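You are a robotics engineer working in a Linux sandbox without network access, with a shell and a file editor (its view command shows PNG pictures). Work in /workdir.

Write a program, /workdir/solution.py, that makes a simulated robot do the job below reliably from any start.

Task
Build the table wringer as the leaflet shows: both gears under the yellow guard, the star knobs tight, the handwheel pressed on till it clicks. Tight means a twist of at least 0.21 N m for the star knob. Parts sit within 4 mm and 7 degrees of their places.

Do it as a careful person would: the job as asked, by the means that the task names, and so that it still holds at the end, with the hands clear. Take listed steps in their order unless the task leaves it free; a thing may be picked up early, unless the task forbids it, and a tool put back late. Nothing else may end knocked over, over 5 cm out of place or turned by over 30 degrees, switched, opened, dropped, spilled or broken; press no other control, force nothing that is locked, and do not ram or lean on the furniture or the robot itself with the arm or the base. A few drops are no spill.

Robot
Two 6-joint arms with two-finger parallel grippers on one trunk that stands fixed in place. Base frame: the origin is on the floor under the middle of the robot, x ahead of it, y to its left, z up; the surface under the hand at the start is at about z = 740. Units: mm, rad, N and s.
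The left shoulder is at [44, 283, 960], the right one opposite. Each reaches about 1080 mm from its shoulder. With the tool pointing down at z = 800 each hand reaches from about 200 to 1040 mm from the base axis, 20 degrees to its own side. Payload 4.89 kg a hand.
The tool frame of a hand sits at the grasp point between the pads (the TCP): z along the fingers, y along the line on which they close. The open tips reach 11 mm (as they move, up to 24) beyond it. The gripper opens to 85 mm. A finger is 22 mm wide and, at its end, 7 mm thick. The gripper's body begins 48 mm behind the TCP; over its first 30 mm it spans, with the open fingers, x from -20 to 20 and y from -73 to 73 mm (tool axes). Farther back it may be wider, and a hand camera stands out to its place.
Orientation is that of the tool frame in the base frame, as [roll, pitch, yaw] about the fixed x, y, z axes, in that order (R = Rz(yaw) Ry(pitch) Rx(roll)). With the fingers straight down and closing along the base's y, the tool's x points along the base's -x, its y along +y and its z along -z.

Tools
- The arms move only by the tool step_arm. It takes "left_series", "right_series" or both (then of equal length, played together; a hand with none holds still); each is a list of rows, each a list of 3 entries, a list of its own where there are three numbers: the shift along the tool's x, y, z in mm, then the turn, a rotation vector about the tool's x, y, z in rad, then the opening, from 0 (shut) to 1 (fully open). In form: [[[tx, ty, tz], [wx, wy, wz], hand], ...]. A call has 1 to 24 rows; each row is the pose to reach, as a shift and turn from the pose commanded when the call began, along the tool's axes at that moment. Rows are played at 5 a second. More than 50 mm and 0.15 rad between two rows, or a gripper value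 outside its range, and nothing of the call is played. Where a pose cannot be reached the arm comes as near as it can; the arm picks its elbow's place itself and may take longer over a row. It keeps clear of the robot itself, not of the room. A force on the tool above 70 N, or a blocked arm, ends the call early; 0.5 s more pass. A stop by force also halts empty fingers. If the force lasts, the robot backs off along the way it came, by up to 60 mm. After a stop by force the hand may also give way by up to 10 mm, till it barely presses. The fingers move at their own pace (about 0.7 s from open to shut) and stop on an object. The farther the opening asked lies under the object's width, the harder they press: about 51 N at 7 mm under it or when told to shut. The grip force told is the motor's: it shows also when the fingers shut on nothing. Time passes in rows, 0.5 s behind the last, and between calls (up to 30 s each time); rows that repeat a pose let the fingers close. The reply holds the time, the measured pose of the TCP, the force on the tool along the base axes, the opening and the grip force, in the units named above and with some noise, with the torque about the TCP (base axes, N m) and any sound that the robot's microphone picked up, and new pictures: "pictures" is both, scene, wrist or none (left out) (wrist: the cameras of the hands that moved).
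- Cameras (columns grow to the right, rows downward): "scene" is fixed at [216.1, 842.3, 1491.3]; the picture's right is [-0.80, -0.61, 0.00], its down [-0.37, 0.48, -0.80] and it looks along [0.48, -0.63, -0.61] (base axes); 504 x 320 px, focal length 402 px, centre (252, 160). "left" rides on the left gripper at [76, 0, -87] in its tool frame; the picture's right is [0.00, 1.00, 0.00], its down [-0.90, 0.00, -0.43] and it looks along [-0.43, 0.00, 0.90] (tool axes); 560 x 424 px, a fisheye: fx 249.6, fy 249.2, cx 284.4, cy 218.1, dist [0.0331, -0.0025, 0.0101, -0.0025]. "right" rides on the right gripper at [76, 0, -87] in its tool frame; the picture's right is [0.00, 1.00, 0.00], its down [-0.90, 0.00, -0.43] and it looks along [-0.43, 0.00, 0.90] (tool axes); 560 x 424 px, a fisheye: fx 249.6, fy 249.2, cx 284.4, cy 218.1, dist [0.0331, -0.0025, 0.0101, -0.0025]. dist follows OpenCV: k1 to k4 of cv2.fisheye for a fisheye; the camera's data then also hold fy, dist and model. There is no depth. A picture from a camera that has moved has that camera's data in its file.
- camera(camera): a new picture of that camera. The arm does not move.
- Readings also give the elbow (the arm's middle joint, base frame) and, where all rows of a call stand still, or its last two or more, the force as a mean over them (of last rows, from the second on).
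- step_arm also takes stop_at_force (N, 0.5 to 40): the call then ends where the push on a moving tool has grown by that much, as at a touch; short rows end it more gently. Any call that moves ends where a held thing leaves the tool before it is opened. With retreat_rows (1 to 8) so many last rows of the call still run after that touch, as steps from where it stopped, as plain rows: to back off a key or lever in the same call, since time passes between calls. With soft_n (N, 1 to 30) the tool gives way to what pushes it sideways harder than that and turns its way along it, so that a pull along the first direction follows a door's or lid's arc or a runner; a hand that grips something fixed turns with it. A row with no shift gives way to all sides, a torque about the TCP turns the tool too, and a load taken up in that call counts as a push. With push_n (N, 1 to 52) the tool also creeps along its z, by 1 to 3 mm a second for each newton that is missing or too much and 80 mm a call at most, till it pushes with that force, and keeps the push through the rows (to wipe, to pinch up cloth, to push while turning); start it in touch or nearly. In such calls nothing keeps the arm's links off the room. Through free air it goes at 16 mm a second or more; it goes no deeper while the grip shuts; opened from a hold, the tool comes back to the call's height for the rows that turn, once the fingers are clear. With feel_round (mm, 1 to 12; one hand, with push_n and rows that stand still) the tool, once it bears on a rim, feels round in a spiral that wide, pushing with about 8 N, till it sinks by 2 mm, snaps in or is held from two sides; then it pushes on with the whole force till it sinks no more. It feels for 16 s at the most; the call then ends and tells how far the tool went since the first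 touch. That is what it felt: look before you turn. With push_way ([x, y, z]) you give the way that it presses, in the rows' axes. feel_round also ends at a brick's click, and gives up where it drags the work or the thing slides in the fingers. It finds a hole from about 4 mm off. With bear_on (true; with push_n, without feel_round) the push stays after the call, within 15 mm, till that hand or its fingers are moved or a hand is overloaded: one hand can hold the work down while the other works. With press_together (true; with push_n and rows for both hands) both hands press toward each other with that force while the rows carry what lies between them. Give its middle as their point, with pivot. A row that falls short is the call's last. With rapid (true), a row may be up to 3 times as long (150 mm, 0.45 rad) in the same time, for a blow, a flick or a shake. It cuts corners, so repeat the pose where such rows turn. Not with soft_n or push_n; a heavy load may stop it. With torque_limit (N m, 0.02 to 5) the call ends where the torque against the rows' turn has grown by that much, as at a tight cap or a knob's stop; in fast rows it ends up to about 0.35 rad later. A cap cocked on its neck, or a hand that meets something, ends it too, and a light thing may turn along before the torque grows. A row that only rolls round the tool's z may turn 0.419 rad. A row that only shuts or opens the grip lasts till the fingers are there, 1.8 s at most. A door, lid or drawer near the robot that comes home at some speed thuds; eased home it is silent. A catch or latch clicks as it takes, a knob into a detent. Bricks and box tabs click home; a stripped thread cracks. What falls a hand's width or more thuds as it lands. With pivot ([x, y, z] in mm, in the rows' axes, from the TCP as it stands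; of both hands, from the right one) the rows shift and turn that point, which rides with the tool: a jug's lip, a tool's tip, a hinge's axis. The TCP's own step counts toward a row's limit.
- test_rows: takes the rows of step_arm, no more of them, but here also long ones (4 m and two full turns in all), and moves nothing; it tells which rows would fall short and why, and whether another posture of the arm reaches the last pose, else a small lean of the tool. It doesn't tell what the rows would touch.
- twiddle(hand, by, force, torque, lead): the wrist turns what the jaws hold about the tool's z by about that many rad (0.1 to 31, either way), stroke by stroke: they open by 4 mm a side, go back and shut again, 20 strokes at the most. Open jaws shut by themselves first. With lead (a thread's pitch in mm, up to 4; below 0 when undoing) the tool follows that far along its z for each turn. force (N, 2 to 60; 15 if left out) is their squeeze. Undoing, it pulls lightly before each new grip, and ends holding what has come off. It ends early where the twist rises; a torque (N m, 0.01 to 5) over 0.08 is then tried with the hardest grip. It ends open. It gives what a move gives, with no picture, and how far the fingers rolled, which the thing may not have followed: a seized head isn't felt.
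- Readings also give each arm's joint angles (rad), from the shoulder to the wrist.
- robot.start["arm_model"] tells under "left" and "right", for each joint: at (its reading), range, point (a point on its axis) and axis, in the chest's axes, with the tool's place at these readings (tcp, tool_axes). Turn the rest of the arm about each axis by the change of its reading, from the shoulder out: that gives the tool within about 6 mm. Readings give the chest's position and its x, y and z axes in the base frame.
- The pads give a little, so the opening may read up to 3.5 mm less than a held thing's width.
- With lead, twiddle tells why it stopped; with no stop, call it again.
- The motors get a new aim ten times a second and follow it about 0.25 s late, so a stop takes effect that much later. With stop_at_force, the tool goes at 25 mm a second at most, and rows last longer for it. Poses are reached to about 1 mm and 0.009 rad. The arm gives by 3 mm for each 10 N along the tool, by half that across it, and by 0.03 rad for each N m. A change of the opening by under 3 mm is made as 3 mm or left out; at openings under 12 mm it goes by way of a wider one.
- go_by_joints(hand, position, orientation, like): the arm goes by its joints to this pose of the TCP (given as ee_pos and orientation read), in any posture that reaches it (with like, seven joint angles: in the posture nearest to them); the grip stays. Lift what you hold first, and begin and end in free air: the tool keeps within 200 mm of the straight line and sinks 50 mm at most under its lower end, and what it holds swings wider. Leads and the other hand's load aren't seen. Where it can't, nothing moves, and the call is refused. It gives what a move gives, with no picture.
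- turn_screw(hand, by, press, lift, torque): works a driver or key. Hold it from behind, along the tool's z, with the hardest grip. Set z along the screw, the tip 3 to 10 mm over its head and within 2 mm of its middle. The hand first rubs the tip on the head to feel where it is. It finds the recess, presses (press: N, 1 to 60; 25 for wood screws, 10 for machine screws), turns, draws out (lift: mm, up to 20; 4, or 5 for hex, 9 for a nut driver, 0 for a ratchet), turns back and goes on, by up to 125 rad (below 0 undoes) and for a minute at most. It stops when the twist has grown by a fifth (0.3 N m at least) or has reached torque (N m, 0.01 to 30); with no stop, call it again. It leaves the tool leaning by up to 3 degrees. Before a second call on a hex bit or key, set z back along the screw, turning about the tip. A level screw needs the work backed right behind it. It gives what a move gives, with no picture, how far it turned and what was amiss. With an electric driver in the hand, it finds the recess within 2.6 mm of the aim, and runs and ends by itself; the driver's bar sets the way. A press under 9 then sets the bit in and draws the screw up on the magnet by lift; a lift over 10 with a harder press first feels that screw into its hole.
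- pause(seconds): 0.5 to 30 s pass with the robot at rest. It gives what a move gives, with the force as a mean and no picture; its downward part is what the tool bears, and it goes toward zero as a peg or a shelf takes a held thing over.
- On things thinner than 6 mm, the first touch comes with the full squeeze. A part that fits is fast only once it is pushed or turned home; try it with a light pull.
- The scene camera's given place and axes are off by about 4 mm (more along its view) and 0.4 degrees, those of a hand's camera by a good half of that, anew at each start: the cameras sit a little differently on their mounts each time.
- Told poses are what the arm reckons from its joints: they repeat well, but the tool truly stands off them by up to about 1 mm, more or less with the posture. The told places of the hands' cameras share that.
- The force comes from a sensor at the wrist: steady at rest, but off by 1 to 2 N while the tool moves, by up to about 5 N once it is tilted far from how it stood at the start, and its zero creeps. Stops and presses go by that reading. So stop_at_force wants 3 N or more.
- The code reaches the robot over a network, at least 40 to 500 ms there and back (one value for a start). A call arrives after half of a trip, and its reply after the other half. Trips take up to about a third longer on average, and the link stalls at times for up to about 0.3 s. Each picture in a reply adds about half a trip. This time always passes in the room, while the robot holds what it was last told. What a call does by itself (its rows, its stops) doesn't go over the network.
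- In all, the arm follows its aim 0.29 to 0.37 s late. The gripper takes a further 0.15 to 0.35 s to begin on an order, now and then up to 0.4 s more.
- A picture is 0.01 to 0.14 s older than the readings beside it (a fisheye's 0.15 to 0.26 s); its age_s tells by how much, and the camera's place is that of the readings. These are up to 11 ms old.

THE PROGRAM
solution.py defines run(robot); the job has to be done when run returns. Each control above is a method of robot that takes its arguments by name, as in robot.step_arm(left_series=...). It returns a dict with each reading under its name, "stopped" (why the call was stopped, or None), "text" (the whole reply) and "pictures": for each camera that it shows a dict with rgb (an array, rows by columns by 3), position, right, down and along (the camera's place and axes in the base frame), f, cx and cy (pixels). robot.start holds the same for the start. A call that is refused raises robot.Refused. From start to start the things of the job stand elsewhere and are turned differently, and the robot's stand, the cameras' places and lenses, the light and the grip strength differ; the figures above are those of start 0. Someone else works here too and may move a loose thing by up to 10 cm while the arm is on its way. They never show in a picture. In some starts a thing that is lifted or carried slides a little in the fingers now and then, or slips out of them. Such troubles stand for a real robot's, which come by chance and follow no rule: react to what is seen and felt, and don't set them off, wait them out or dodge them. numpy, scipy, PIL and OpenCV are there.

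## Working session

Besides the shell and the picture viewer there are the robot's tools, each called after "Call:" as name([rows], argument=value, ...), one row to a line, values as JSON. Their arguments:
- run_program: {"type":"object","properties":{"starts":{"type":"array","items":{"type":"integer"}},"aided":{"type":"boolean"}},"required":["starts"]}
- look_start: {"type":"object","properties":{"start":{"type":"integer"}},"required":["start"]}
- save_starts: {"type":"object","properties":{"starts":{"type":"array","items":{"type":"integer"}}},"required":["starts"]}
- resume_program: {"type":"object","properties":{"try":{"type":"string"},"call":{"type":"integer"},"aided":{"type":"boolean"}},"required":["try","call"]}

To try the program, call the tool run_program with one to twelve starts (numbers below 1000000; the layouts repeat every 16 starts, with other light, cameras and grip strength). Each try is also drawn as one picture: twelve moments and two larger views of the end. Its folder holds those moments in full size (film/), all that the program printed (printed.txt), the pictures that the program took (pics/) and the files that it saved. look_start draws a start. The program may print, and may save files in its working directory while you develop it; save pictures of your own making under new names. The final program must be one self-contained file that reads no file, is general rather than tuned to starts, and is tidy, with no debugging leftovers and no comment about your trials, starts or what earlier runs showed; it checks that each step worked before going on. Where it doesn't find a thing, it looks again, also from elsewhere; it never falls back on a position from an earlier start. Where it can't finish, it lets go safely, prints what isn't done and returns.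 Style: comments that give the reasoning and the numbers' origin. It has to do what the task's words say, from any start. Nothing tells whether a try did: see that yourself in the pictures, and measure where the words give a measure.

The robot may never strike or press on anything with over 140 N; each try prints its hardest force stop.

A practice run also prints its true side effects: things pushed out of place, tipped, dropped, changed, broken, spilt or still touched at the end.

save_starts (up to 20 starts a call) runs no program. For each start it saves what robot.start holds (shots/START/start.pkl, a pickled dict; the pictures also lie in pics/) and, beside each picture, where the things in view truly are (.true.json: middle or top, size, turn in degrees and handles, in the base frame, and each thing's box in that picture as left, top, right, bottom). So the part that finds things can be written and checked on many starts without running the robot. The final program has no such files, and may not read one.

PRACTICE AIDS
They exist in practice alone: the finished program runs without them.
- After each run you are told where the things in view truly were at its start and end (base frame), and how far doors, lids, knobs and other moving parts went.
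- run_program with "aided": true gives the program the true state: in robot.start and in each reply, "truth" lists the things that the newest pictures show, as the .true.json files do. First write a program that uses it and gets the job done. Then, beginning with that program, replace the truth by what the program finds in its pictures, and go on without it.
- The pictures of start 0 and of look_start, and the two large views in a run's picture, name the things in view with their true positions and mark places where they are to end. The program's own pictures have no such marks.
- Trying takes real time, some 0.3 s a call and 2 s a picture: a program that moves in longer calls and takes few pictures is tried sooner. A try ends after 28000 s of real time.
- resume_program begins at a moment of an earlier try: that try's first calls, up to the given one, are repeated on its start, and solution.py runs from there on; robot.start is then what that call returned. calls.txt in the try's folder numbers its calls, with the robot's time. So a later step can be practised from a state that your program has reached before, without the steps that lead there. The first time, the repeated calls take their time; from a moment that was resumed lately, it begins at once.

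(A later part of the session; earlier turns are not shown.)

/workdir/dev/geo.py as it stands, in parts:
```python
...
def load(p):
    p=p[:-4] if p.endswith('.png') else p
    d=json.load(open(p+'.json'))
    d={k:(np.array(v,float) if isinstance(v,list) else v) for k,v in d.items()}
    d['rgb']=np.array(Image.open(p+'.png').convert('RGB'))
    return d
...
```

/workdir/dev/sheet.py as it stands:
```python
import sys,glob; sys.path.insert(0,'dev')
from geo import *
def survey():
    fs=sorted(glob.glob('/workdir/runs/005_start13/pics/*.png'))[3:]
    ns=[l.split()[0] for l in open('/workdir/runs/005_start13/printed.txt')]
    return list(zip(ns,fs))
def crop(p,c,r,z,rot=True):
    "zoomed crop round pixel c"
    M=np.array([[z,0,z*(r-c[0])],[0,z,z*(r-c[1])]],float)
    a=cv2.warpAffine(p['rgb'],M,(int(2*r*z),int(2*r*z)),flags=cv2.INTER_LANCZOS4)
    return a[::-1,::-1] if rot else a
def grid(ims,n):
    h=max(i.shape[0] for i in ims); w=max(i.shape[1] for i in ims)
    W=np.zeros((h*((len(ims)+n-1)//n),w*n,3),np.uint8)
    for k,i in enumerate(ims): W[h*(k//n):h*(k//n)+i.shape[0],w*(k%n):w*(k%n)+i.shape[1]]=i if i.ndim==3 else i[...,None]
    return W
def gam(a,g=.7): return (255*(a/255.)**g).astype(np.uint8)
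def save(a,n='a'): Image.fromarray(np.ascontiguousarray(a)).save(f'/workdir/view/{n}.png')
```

View /workdir/view/a.png

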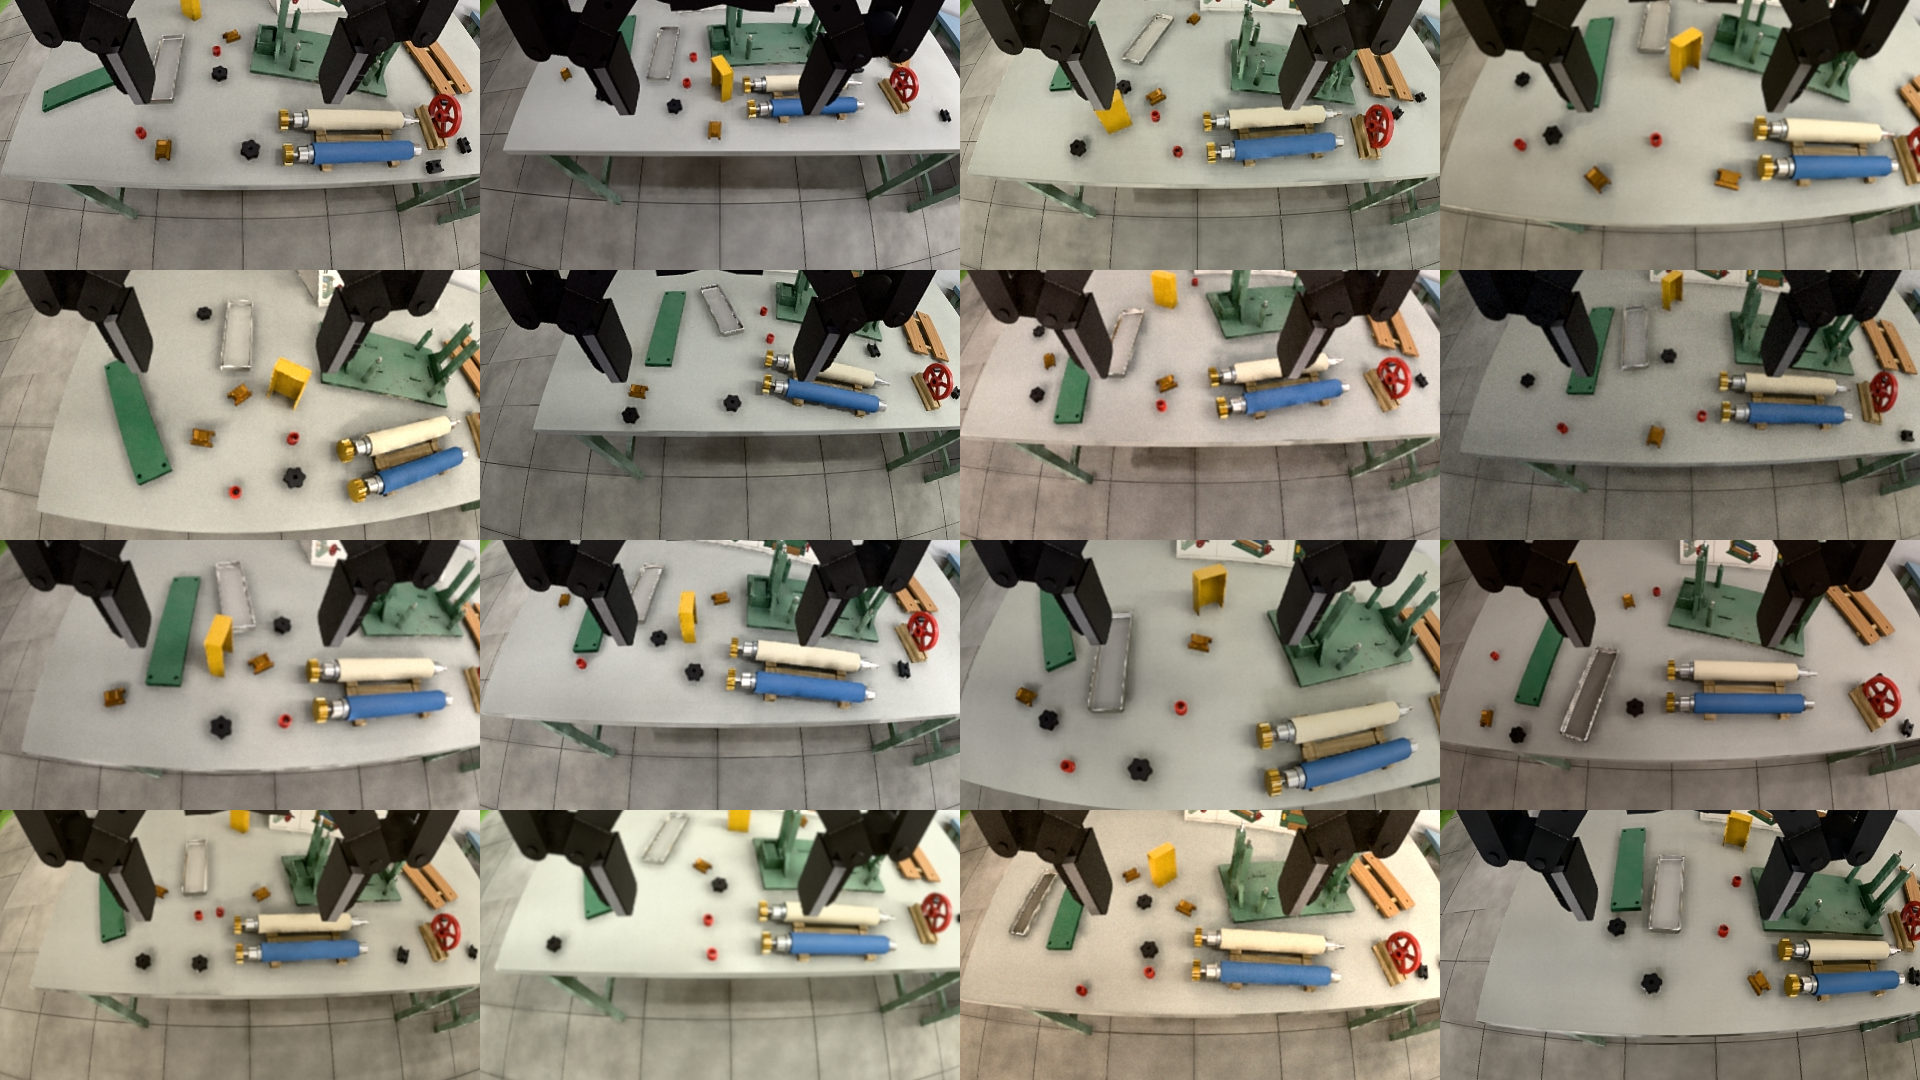

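```bash
cd /workdir/dev; cat > lay.py <<'E'
from sheet import *
def things(s):
    T={}
    for c in ['scene','left','right']:
        for t in json.load(open(f'/workdir/shots/{s}/pics/000_{c}.true.json'))['things']:
            T[(t['name'],tuple(t['centre']))]=t
    return [T[k] for k in sorted(T)]
if __name__=='__main__':
    ims=[];k=.35
    col={'frame':(60,140,90),'pan':(150,150,150),'bronze':(200,120,20),'black':(0,0,0),'spring':(255,0,0),'cream':(220,200,140),'blue':(40,90,220),'guard':(240,200,0),'bar':(0,110,50),'knob':(90,0,120),'board':(200,130,70)}
    for s in range(16):
        im=np.full((250,480,3),255,np.uint8)
        P=lambda x,y:(int((750-y)*k),int((1200-x)*k))
        for x in range(500,1200,100): cv2.line(im,P(x,750),P(x,-650),(225,225,225))
        for y in range(-600,800,100): cv2.line(im,P(500,y),P(1200,y),(225,225,225) if y else (160,160,160))
        for t in things(s):
            c=next((v for n,v in col.items() if n in t['name']),(255,0,255))
            a=np.radians(t['yaw']); sx,sy=t['size'][:2]
            if 'roller' in t['name']: sx,sy=36,t['size'][2]
            if 'leaf' in t['name']: print(s,t)
            pts=[P(t['centre'][0]+u*sx/2*np.cos(a)-v*sy/2*np.sin(a),t['centre'][1]+u*sx/2*np.sin(a)+v*sy/2*np.cos(a)) for u,v in((1,1),(1,-1),(-1,-1),(-1,1))]
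            cv2.fillPoly(im,[np.array(pts)],c)
        cv2.putText(im,str(s),(5,20),0,.6,(0,0,0),2); cv2.rectangle(im,(0,0),(479,249),(0,0,0))
        ims.append(im)
    save(grid(ims,4),'a')
    print({t['name'] for t in things(0)})
E
python lay.py
```

```text
{'black pressure block', 'drip pan', 'star knob', 'red spring', 'yellow gear guard', 'blue roller', 'bronze bearing block', 'top bar', 'feed board', 'cream roller', 'wringer frame'}
```

View /workdir/view/a.png

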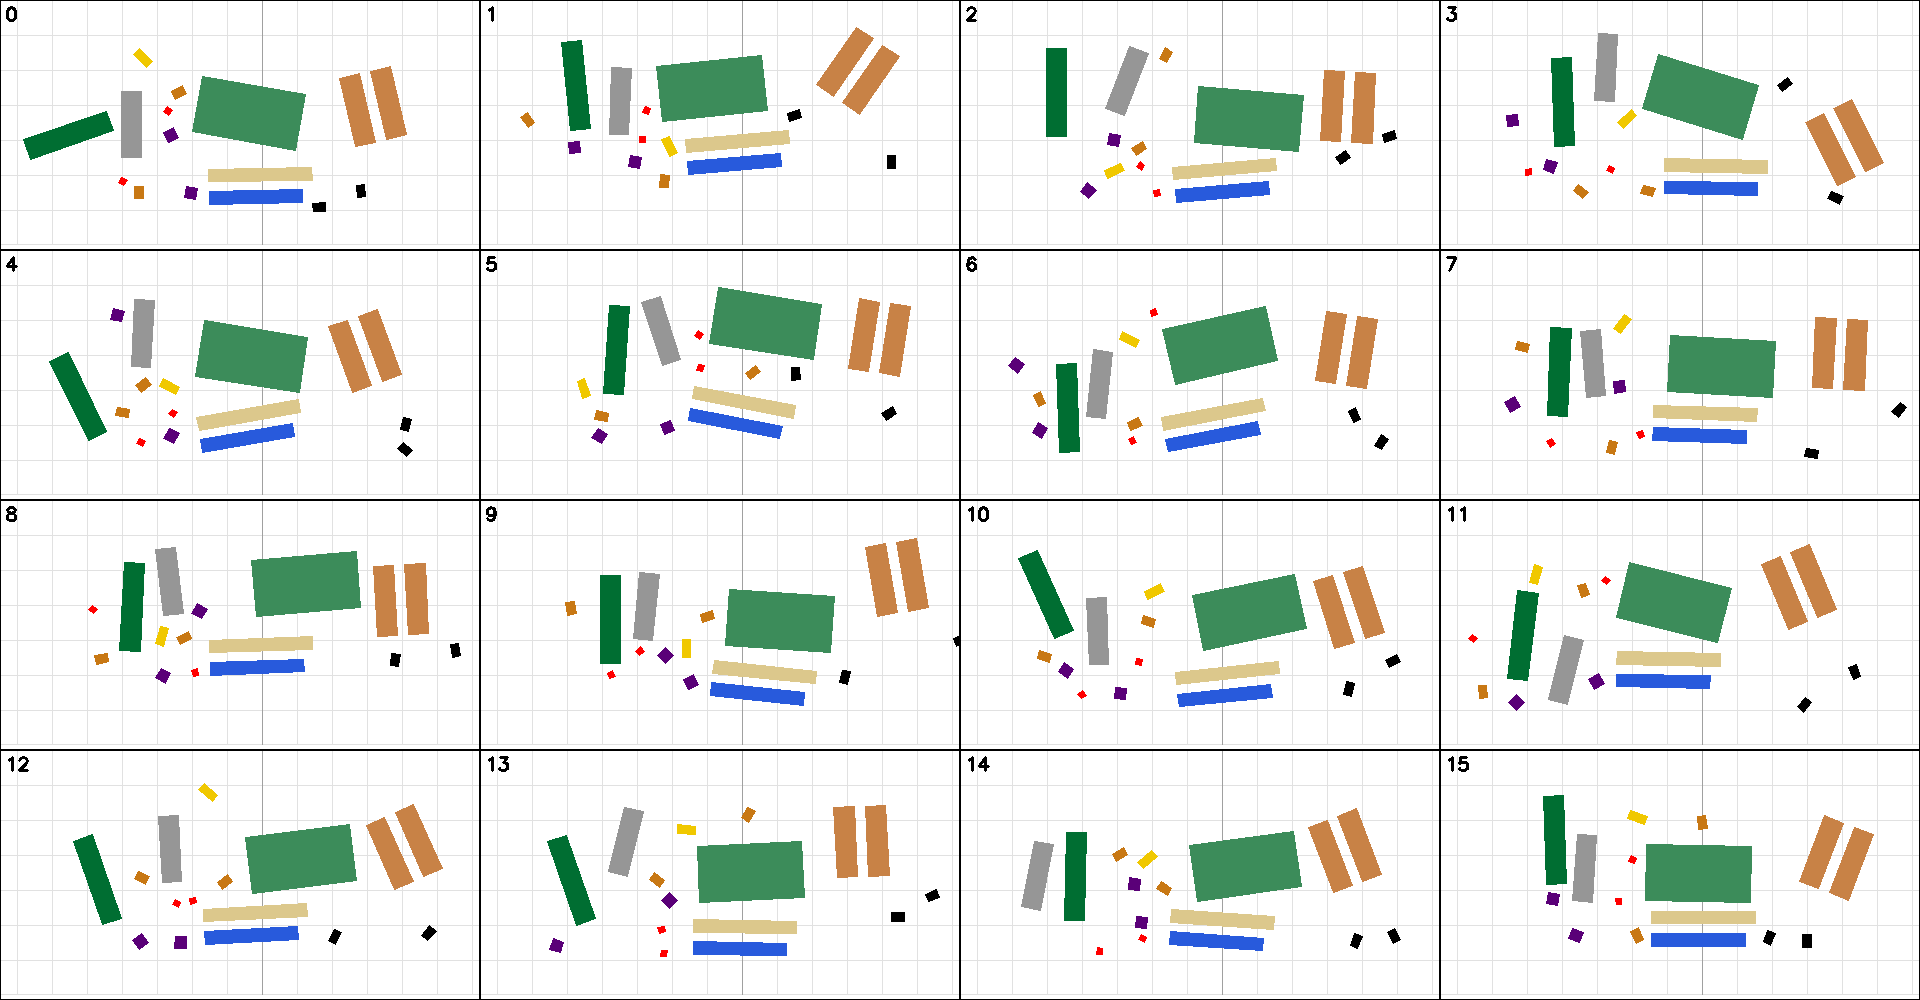

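```bash
cd /workdir; cat runs/007_start13/printed.txt | cut -c1-220; ls runs/007_start13 runs/004_start13; head -30 runs/007_start13/calls.txt | cut -c1-200
```

```text
first [ 0.2 -1.2 -0.6 -0.4  0.  -1.6] 5.1
cam ['stopped', 'text', 'taken', 'pictures']
pause [ 0.2 -1.3 -0.5 -0.4  0.  -1.6] 7.4
0 [-0.3  0.5 -0.4 -0.4  0.  -1.6] [-0.4  0.   0.3] 8.9
1 [ 1.  -0.1  0.4 -0.6 -0.   6.6] [-0.3 -0.4 -0.1] 10.0
2 [-0.3  0.5 -0.1 -0.6  0.  -1.6] [-0.1 -0.3 -0.3] 11.0
3 [ 0.1 -0.7 -0.3 -0.6  0.  -1.6] [-0.2  0.2  0.1] 12.1
4 [-0.5  0.4  0.6 -0.6  0.  -1.6] [-0.1  0.1  0.2] 13.1
step [ 0.4  0.4 -0.5] [-0.6  0.  -1.6]
step [ 0.4  0.4 -0.5] [-0.6  0.  -1.6]
step [ 1.2 -0.2 -0.6] [-0.6  0.  -1.6]
step [ 1.2 -0.2 -0.6] [-0.6  0.  -1.6]
step [ 1.2 -0.2 -0.6] [-0.6  0.  -1.6]
step [ 1.2 -0.2 -0.6] [-0.6  0.  -1.6]
turn [ 1.2 -0.2 -0.6] [-0.6  0.  -1.6]
turn [ 1.2 -0.2 -0.6] [-0.6  0.  -1.6]
turn [ 1.2 -0.2 -0.6] [-0.6  0.  -1.6]
turn [ 1.2 -0.2 -0.6] [-0.6  0.  -1.6]
first [ 0.4 -0.9  0.  -2.8 -2.3 -3.5] 28.5
cam ['stopped', 'text', 'taken', 'pictures']
pause [ 0.6 -0.9 -0.2 -2.8 -2.3 -3.5] 30.8
0 [-0.8 -0.2 -0.2 -3.6  5.8  6.4] [-0.1  0.4 -0.1] 32.3
1 [ 0.7 -0.   0.1  6.3 -1.1 -3.2] [-0.4  0.2 -0.3] 33.3
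2 [-0.5 -0.1 -0.3 -2.8 -2.3 -1.5] [0.3 0.5 0. ] 34.4
3 [ 0.6  0.2  0.9 -2.8 -2.3 -1.5] [-0.2  0.4 -0.3] 35.4
4 [-0.3 -0.  -0.2  6.3 -1.1  5.8] [ 0.3  0.2 -0.1] 36.5
step [ 0.18 -0.45  0.12] [ 6.3 -1.1  5.8]
step [ 1.   -0.37  0.13] [ 6.  -0.2  5.6]
step [ 1.   -0.37  0.13] [ 6.  -0.2  5.6]
step [ 1.   -0.37  0.13] [ 6.  -0.2  5.6]
step [ 1.   -0.37  0.13] [ 6.  -0.2  5.6]
step [ 1.   -0.37  0.13] [ 6.  -0.2  5.6]
turn [ 1.   -0.37  0.13] [ 6.  -0.2  5.6]
turn [ 1.02 -0.41  0.23] [ 5.7  0.7 -3.5]
turn [ 1.1  -0.33  0.13] [ 5.7  0.7 -3.5]
turn [ 1.1  -0.33  0.13] [ 5.7  0.7 -3.5]
first [-1.2  0.8 -0.8  5.3  0.9 -3.4] 55.7
cam ['stopped', 'text', 'taken', 'pictures']
pause [-1.1  0.8 -0.8  5.3  0.9 -3.4] 58.1
0 [ 0.4  0.3  0.1 -5.3 -0.9 -3.4] [ 0.  -0.4 -0.3] 59.5
1 [-0.2  0.1  0.1  4.5  1.4  5.6] [-0.2 -0.1  0.1] 60.6
2 [-0.6 -0.1  0.3 -5.3 -0.9 -3.4] [ 0.1 -0.6  0.1] 61.6
3 [0.5 0.  0.4 4.5 1.4 5.6] [-0.1 -0.5 -0.4] 62.7
4 [ 0.4  0.  -0.8 -4.5 -1.4 -3.4] [-0.3 -0.2 -0.1] 63.7
step [-0.22 -0.34  0.7 ] [-4.5 -1.4 -3.4]
step [0.35 0.37 0.8 ] [-4.5 -1.4 -3.4]
step [0.3  0.28 0.6 ] [-4.5 -1.4 -3.4]
step [ 1.06 -0.2   0.6 ] [-4.5 -1.4 -3.4]
step [ 1.06 -0.2   0.6 ] [-4.5 -1.4 -3.4]
step [ 1.06 -0.2   0.6 ] [-4.5 -1.4 -3.4]
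turn [ 1.06 -0.2   0.6 ] [-4.5 -1.4 -3.4]
turn [ 1.06 -0.2   0.6 ] [-4.5 -1.4 -3.4]
turn [ 1.06 -0.2   0.6 ] [ -4.5  -1.4 -12.4]
turn [ 1.06 -0.2   0.6 ] [ -4.5  -1.4 -12.4]
right go [ 600.  -90. 1100.] -> [ 599.3  -89.6 1099.5] aerr [-0.002  -0.0019 -0.0032] f [ 1.   0.7 -0.7] m [-0.03  0.09  0.  ] open 85.3 stop None t 84.1
1 85.3 0.1 86.0
0.7058823529411765 60.5 0.0 89.3
0.2823529411764706 24.3 0.0 92.6
0 0.0 34.2 96.0
left go [ 600.   60. 1010.] -> [ 600.    59.6 1010.1] aerr [ 0.0016 -0.      0.0018] f [-0.2 -0.5 -0.2] m [ 0.07 -0.04 -0.01] open 0.0 stop None t 100.9
left go [ 600.   60. 1010.] -> [ 600.1   60.4 1010.2] aerr [-0.001   0.0004  0.0002] f [-0.3 -0.5 -0.1] m [ 0.07 -0.05  0.  ] open 0.0 stop None t 104.5
left go [ 600.   60. 1010.] -> [ 600.1   60.2 1010.2] aerr [ 0.0016 -0.002   0.0056] f [-0.5 -0.2 -0.2] m [ 0.02 -0.09  0.01] open 85.3 stop None t 110.2
0.9 76.5 77.2 112.3
0.8 68.0 68.3 114.0
0.7 59.49999999999999 59.1 115.4
0.68 57.800000000000004 59.1 116.9
0.66 56.1 56.4 118.5
0.62 52.7 53.2 120.2
0.5 42.5 42.4 121.6
0.4 34.0 34.3 122.9
0.3 25.5 25.1 124.7
0.2 17.0 17.3 126.5
0.1 8.5 8.9 128.5
0 0 0.0 129.9
left hand would fall short: row 1 (row 1: joint 3 at its end (1 is at the shoulder); short by 242.0 mm and 0.0 rad; no clear posture reaches the last pose from here)
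runs/004_start13:
calls.txt
film
film.png
pics
printed.txt
solution.py

runs/007_start13:
calls.txt
film
film.png
pics
printed.txt
solution.py
1 3.2 s step_arm
2 5.1 s step_arm
3 5.5 s camera
4 7.4 s pause
5 7.7 s camera
6 8.9 s step_arm
7 10.0 s step_arm
8 11.0 s step_arm
9 12.1 s step_arm
10 13.1 s step_arm
11 14.2 s step_arm
12 15.3 s step_arm
13 16.3 s step_arm
14 17.4 s step_arm
15 18.4 s step_arm
16 19.5 s step_arm
17 20.5 s step_arm
18 21.6 s step_arm
19 22.7 s step_arm
20 23.7 s step_arm
21 24.8 s step_arm
22 27.4 s step_arm
23 28.5 s step_arm
24 28.9 s camera
25 30.8 s pause
26 31.1 s camera
27 32.3 s step_arm
28 33.3 s step_arm
29 34.4 s step_arm
30 35.4 s step_arm
```

```bash
cd /workdir/dev; python - <<'E'
import pickle
d=pickle.load(open('fr.pkl','rb')); print({k:round(float(v),1) for k,v in d[0].items()} if isinstance(d,(tuple,list)) else d)
E
cat t5.py; cat views_survey13.txt | head -40; cat ../shots/0/pics/000_left.json; python - <<'E'
import sys; sys.path.insert(0,'/workdir/dev')
from sheet import *
print([(n,f[-12:]) for n,f in survey()])
E
```

```text
{'x': 852.2, 'y': -39.1, 'yaw': -86.9, 'b0': -164.3, 'b1': 134.6, 'bw': 79.1, 'bt': 12.8, 'px': 115.0, 'py': 21.0, 'pa': 13.4, 'pb': 15.4, 'sill': 35.1, 'ph': 149.4, 'sy': 21.4, 'sr': 3.0, 'sh': 175.0, 'dr': 2.8, 'dh': 165.5, 'gy': 54.7, 'gh': 59.1, 'gt': 7.7, 'lx': 80.0, 'ly': 62.8, 'lr': 6.4, 'lh': 72.1, 'nr': 2.4, 'nh': 83.3, 'rx': 50.5, 'ry': 31.5, 'rl': 31.2, 'rt': -0.0, 'rh': 15.8, 'ex': 98.7, 'el': 31.7, 'k0': -157.5, 'k1': -122.3, 'kw': 31.3, 'kt': 3.4, 'kh': 45.4}
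from models import *
FR,cals=pickle.load(open('fr.pkl','rb'))
S=survey(); P=lambda *ns:[('left' if 'left' in f else 'right',load(f)) for n,f in S if n in ns]
ims=[]
for fn,q,ns,fix,r in [(bronze,BR,['bronze'],[],55),(black,BK,['black'],['vy','ch'],55),(spring,SP,['spring'],['yaw'],55),(knob,KN,['knob'],[],55)]:
    pics=P(*ns)
    joint_fit([(fn,q)],[[k for k in ['x','y','yaw'] if k not in fix]],pics,cals,False,(6,4,3),verbose=False)
    joint_fit([(fn,q)],[[k for k in q if k not in fix]],pics,cals,False,(4,3,3,2,2,1.5))
    ims+=[overlay(cal_pic(p,cals[s]),[(fn,q)],3.6,r,g=.6) for s,p in pics]
save(grid(ims,5))
ims=[]
for fn,q,ns,fix,r in [(wheel,WH,['wheel'],[],110),(roller,CR,['gears','shaft'],[],110),(roller,BL,['gears','shaft'],[],110)]:
    pics=P(*ns)
    joint_fit([(fn,q)],[[k for k in ['x','y','z','yaw'] if k not in fix]],pics,cals,False,(12,8,6,4,3),verbose=False)
    joint_fit([(fn,q)],[[k for k in q if k not in fix]],pics,cals,False,(6,4,3,3,2,2,1.5))
    if fn==wheel: ims+=[overlay(cal_pic(p,cals[s]),[(fn,q)],1.8,r) for s,p in pics]
for s,p in pics: ims.append(overlay(cal_pic(p,cals[s]),[(roller,CR),(roller,BL)],1.8,110,project(p,[680,130 if s=='left' else -130,766])))
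save(grid(ims,5),'b')
for fn,q,ns,fix,r in [(guard,GU,['guard','frameL'],['t'],110),(pan,PA,['pan'],[],110),(bar,BA,['bar'],[],110),(board,BO,['board'],[],110),(board,BO2,['board'],[],110)]:
    pics=P(*ns)
    joint_fit([(fn,q)],[[k for k in ['x','y','yaw'] if k not in fix]],pics,cals,False,(8,6,4,3),verbose=False)
    joint_fit([(fn,q)],[[k for k in q if k not in fix]],pics,cals,False,(4,3,3,2,2,1.5))
VIEWS=[('frameL', 'left', [875.0, 91.0, 923.2], [[-1.0, 0.0, 0.0], [0.0, 1.0, 0.0], [0.0, 0.0, -1.0]]), ('frameL', 'left', [824.4, 91.0, 925.7], [[-0.86603, 0.0, 0.5], [0.0, 1.0, 0.0], [-0.5, 0.0, -0.86603]]), ('frameL', 'left', [826.3, 113.2, 934.3], [[-0.55667, 0.76604, 0.32139], [0.66341, 0.64279, -0.38302], [-0.5, 0.0, -0.86603]]), ('frameL', 'left', [845.0, 120.0, 934.3], [[-0.0, 1.0, 0.0], [0.86603, 0.0, -0.5], [-0.5, 0.0, -0.86603]]), ('frameL', 'left', [845.0, 64.0, 934.8], [[-0.0, 1.0, 0.0], [1.0, 0.0, 0.0], [0.0, 0.0, -1.0]]), ('frameL', 'left', [825.4, 74.6, 940.7], [[0.76604, 0.64279, 0.0], [0.64279, -0.76604, 0.0], [0.0, 0.0, -1.0]]), ('frameL', 'left', [843.0, 167.1, 862.9], [[-0.0, 1.0, 0.0], [0.64279, 0.0, -0.76604], [-0.76604, 0.0, -0.64279]]), ('frameLtop', 'left', [868.2, 50.8, 932.0], [[-0.43301, 0.86603, 0.25], [0.75, 0.5, -0.43301], [-0.5, 0.0, -0.86603]]), ('frame', 'left', [822.1, -24.0, 873.6], [[-0.81915, 0.0, 0.57358], [0.0, 1.0, 0.0], [-0.57358, 0.0, -0.81915]]), ('bronze', 'left', [872.3, 245.0, 790.9], [[-1.0, 0.0, 0.0], [0.0, 1.0, 0.0], [0.0, 0.0, -1.0]]), ('bronze', 'left', [863.8, 245.0, 788.8], [[-0.81915, 0.0, 0.57358], [0.0, 1.0, 0.0], [-0.57358, 0.0, -0.81915]]), ('bronze', 'left', [838.0, 211.4, 788.8], [[-0.21201, 0.96593, 0.14845], [0.79124, 0.25882, -0.55403], [-0.57358, 0.0, -0.81915]]), ('bronze', 'left', [847.6, 277.2, 790.3], [[-0.48296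, -0.86603, 0.12941], [-0.83652, 0.5, 0.22414], [-0.25882, 0.0, -0.96593]]), ('knob', 'left', [684.3, 531.0, 790.9], [[-1.0, 0.0, 0.0], [0.0, 1.0, 0.0], [0.0, 0.0, -1.0]]), ('knob', 'left', [675.8, 531.0, 788.8], [[-0.81915, 0.0, 0.57358], [0.0, 1.0, 0.0], [-0.57358, 0.0, -0.81915]]), ('knob', 'left', [650.0, 497.4, 788.8], [[-0.21201, 0.96593, 0.14845], [0.79124, 0.25882, -0.55403], [-0.57358, 0.0, -0.81915]]), ('knob', 'left', [659.6, 563.2, 790.3], [[-0.48296, -0.86603, 0.12941], [-0.83652, 0.5, 0.22414], [-0.25882, 0.0, -0.96593]]), ('spring', 'left', [730.3, 231.0, 790.9], [[-1.0, 0.0, 0.0], [0.0, 1.0, 0.0], [0.0, 0.0, -1.0]]), ('spring', 'left', [721.8, 231.0, 788.8], [[-0.81915, 0.0, 0.57358], [0.0, 1.0, 0.0], [-0.57358, 0.0, -0.81915]]), ('spring', 'left', [696.0, 197.4, 788.8], [[-0.21201, 0.96593, 0.14845], [0.79124, 0.25882, -0.55403], [-0.57358, 0.0, -0.81915]]), ('spring', 'left', [705.6, 263.2, 790.3], [[-0.48296, -0.86603, 0.12941], [-0.83652, 0.5, 0.22414], [-0.25882, 0.0, -0.96593]]), ('guard', 'left', [1015.9, 160.0, 821.0], [[-0.81915, 0.0, 0.57358], [0.0, 1.0, 0.0], [-0.57358, 0.0, -0.81915]]), ('guard', 'left', [983.4, 117.6, 821.0], [[-0.21201, 0.96593, 0.14845], [0.79124, 0.25882, -0.55403], [-0.57358, 0.0, -0.81915]]), ('pan', 'left', [972.8, 333.0, 788.8], [[-0.81915, 0.0, 0.57358], [0.0, 1.0, 0.0], [-0.57358, 0.0, -0.81915]]), ('pan', 'left', [947.0, 299.4, 788.8], [[-0.21201, 0.96593, 0.14845], [0.79124, 0.25882, -0.55403], [-0.57358, 0.0, -0.81915]]), ('pan', 'left', [956.6, 365.2, 790.3], [[-0.48296, -0.86603, 0.12941], [-0.83652, 0.5, 0.22414], [-0.25882, 0.0, -0.96593]]), ('bar', 'left', [771.3, 454.0, 790.9], [[-1.0, 0.0, 0.0], [0.0, 1.0, 0.0], [0.0, 0.0, -1.0]]), ('bar', 'left', [762.8, 454.0, 788.8], [[-0.81915, 0.0, 0.57358], [0.0, 1.0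, 0.0], [-0.57358, 0.0, -0.81915]]), ('bar', 'left', [737.0, 420.4, 788.8], [[-0.21201, 0.96593, 0.14845], [0.79124, 0.25882, -0.55403], [-0.57358, 0.0, -0.81915]]), ('bar', 'left', [746.6, 486.2, 790.3], [[-0.48296, -0.86603, 0.12941], [-0.83652, 0.5, 0.22414], [-0.25882, 0.0, -0.96593]]), ('gears', 'left', [705.9, 130.0, 812.7], [[-1.0, 0.0, 0.0], [0.0, 1.0, 0.0], [0.0, 0.0, -1.0]]), ('gears', 'left', [689.7, 130.0, 812.6], [[-0.81915, 0.0, 0.57358], [0.0, 1.0, 0.0], [-0.57358, 0.0, -0.81915]]), ('gears', 'left', [670.7, 105.2, 812.6], [[-0.21201, 0.96593, 0.14845], [0.79124, 0.25882, -0.55403], [-0.57358, 0.0, -0.81915]]), ('gears', 'left', [681.1, 159.6, 811.5], [[-0.48296, -0.86603, 0.12941], [-0.83652, 0.5, 0.22414], [-0.25882, 0.0, -0.96593]]), ('frameR', 'right', [887.0, -139.0, 923.2], [[-1.0, 0.0, 0.0], [0.0, 1.0, 0.0], [0.0, 0.0, -1.0]]), ('frameR', 'right', [836.4, -139.0, 925.7], [[-0.86603, 0.0, 0.5], [0.0, 1.0, 0.0], [-0.5, 0.0, -0.86603]]), ('frameR', 'right', [835.6, -164.4, 938.6], [[-0.55667, -0.76604, 0.32139], [-0.66341, 0.64279, 0.38302], [-0.5, 0.0, -0.86603]]), ('frameR', 'right', [857.0, -168.0, 934.3], [[-0.0, -1.0, 0.0], [-0.86603, 0.0, 0.5], [-0.5, 0.0, -0.86603]]), ('frameR', 'right', [857.0, -112.0, 934.8], [[-0.0, -1.0, 0.0], [-1.0, 0.0, 0.0], [0.0, 0.0, -1.0]]), ('frameR', 'right', [857.0, -198.2, 908.0], [[-0.0, -1.0, 0.0], [-0.57358, 0.0, 0.81915], [-0.81915, 0.0, -0.57358]]), ('black', 'right', [766.3, -444.0, 795.9], [[-1.0, 0.0, 0.0], [0.0, 1.0, 0.0], [0.0, 0.0, -1.0]]), ('black', 'right', [757.8, -444.0, 793.8], [[-0.81915, 0.0, 0.57358], [0.0, 1.0, 0.0], [-0.57358, 0.0, -0.81915]]), ('black', 'right', [729.0, -409.7, 793.8], [[-0.14224, -0.98481, 0.0996], [-0.80671, 0.17365, 0.56486], [-0.57358, 0.0, -0.81915]]), ('black', 'right',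 [728.8, -476.9, 796.5], [[-0.15738, 0.98481, 0.07339], [0.89254, 0.17365, -0.4162], [-0.42262, 0.0, -0.90631]]), ('black', 'right', [723.0, -400.7, 795.9], [[-0.0, -1.0, 0.0], [-1.0, 0.0, 0.0], [0.0, 0.0, -1.0]]), ('board', 'right', [903.3, -345.0, 796.9], [[-1.0, 0.0, 0.0], [0.0, 1.0, 0.0], [0.0, 0.0, -1.0]]), ('board', 'right', [894.8, -345.0, 794.8], [[-0.81915, 0.0, 0.57358], [0.0, 1.0, 0.0], [-0.57358, 0.0, -0.81915]]), ('board', 'right', [866.0, -310.7, 794.8], [[-0.14224, -0.98481, 0.0996], [-0.80671, 0.17365, 0.56486], [-0.57358, 0.0, -0.81915]]), ('board', 'right', [865.8, -377.9, 797.5], [[-0.15738, 0.98481, 0.07339], [0.89254, 0.17365, -0.4162], [-0.42262, 0.0, -0.90631]]), ('board', 'right', [860.0, -301.7, 796.9], [[-0.0, -1.0, 0.0], [-1.0, 0.0, 0.0], [0.0, 0.0, -1.0]]), ('wheel', 'right', [728.9, -262.4, 860.0], [[-1.0, 0.0, 0.0], [0.0, 1.0, 0.0], [0.0, 0.0, -1.0]]), ('wheel', 'right', [691.4, -262.4, 860.1], [[-0.81915, 0.0, 0.57358], [0.0, 1.0, 0.0], [-0.57358, 0.0, -0.81915]]), ('wheel', 'right', [692.7, -264.0, 860.1], [[-0.14224, -0.98481, 0.0996], [-0.80671, 0.17365, 0.56486], [-0.57358, 0.0, -0.81915]]), ('wheel', 'right', [694.8, -272.9, 859.3], [[-0.15738, 0.98481, 0.07339], [0.89254, 0.17365, -0.4162], [-0.42262, 0.0, -0.90631]]), ('wheel', 'right', [693.0, -226.5, 860.0], [[-0.0, -1.0, 0.0], [-1.0, 0.0, 0.0], [0.0, 0.0, -1.0]]), ('shaft', 'right', [721.9, -130.0, 812.7], [[-1.0, 0.0, 0.0], [0.0, 1.0, 0.0], [0.0, 0.0, -1.0]]), ('shaft', 'right', [705.7, -130.0, 812.6], [[-0.81915, 0.0, 0.57358], [0.0, 1.0, 0.0], [-0.57358, 0.0, -0.81915]]), ('shaft', 'right', [678.9, -136.1, 840.0], [[-0.14224, -0.98481, 0.0996], [-0.80671, 0.17365, 0.56486], [-0.57358, 0.0, -0.81915]]), ('shaft', 'right', [688.4, -177.9, 788.9], [[-0.15738, 0.98481, 0.07339], [0.89254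, 0.17365, -0.4162], [-0.42262, 0.0, -0.90631]]), ('shaft', 'right', [680.0, -88.1, 812.7], [[-0.0, -1.0, 0.0], [-1.0, 0.0, 0.0], [0.0, 0.0, -1.0]])]
{"position": [480.0, 229.3, 1127.0], "right": [0.0008, 1.0, -0.001], "down": [0.9026, -0.0002, 0.4305], "along": [0.4305, -0.0012, -0.9026], "f": 249.6, "cx": 284.4, "cy": 218.1, "fy": 249.2, "dist": [0.0331, -0.0025, 0.0101, -0.0025], "model": "fisheye", "age_s": 0.216}[('frameL', '005_left.png'), ('frameL', '012_left.png'), ('frameL', '020_left.png'), ('frameL', '027_left.png'), ('frameL', '034_left.png'), ('frameL', '041_left.png'), ('frameL', '049_left.png'), ('frameLtop', '056_left.png'), ('frame', '063_left.png'), ('bronze', '071_left.png'), ('bronze', '078_left.png'), ('bronze', '086_left.png'), ('bronze', '094_left.png'), ('knob', '101_left.png'), ('knob', '109_left.png'), ('knob', '116_left.png'), ('knob', '123_left.png'), ('spring', '130_left.png'), ('spring', '137_left.png'), ('spring', '144_left.png'), ('spring', '151_left.png'), ('guard', '158_left.png'), ('guard', '165_left.png'), ('pan', '172_left.png'), ('pan', '179_left.png'), ('pan', '186_left.png'), ('bar', '193_left.png'), ('bar', '199_left.png'), ('bar', '206_left.png'), ('bar', '213_left.png'), ('gears', '219_left.png'), ('gears', '226_left.png'), ('gears', '232_left.png'), ('gears', '239_left.png'), ('frameR', '47_right.png'), ('frameR', '53_right.png'), ('frameR', '59_right.png'), ('frameR', '66_right.png'), ('frameR', '72_right.png'), ('frameR', '79_right.png'), ('black', '85_right.png'), ('black', '91_right.png'), ('black', '98_right.png'), ('black', '04_right.png'), ('black', '11_right.png'), ('board', '17_right.png'), ('board', '24_right.png'), ('board', '30_right.png'), ('board', '37_right.png'), ('board', '43_right.png'), ('wheel', '50_right.png'),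 ('wheel', '56_right.png'), ('wheel', '62_right.png'), ('wheel', '69_right.png'), ('wheel', '75_right.png'), ('shaft', '81_right.png'), ('shaft', '88_right.png'), ('shaft', '94_right.png'), ('shaft', '00_right.png'), ('shaft', '07_right.png')]
```

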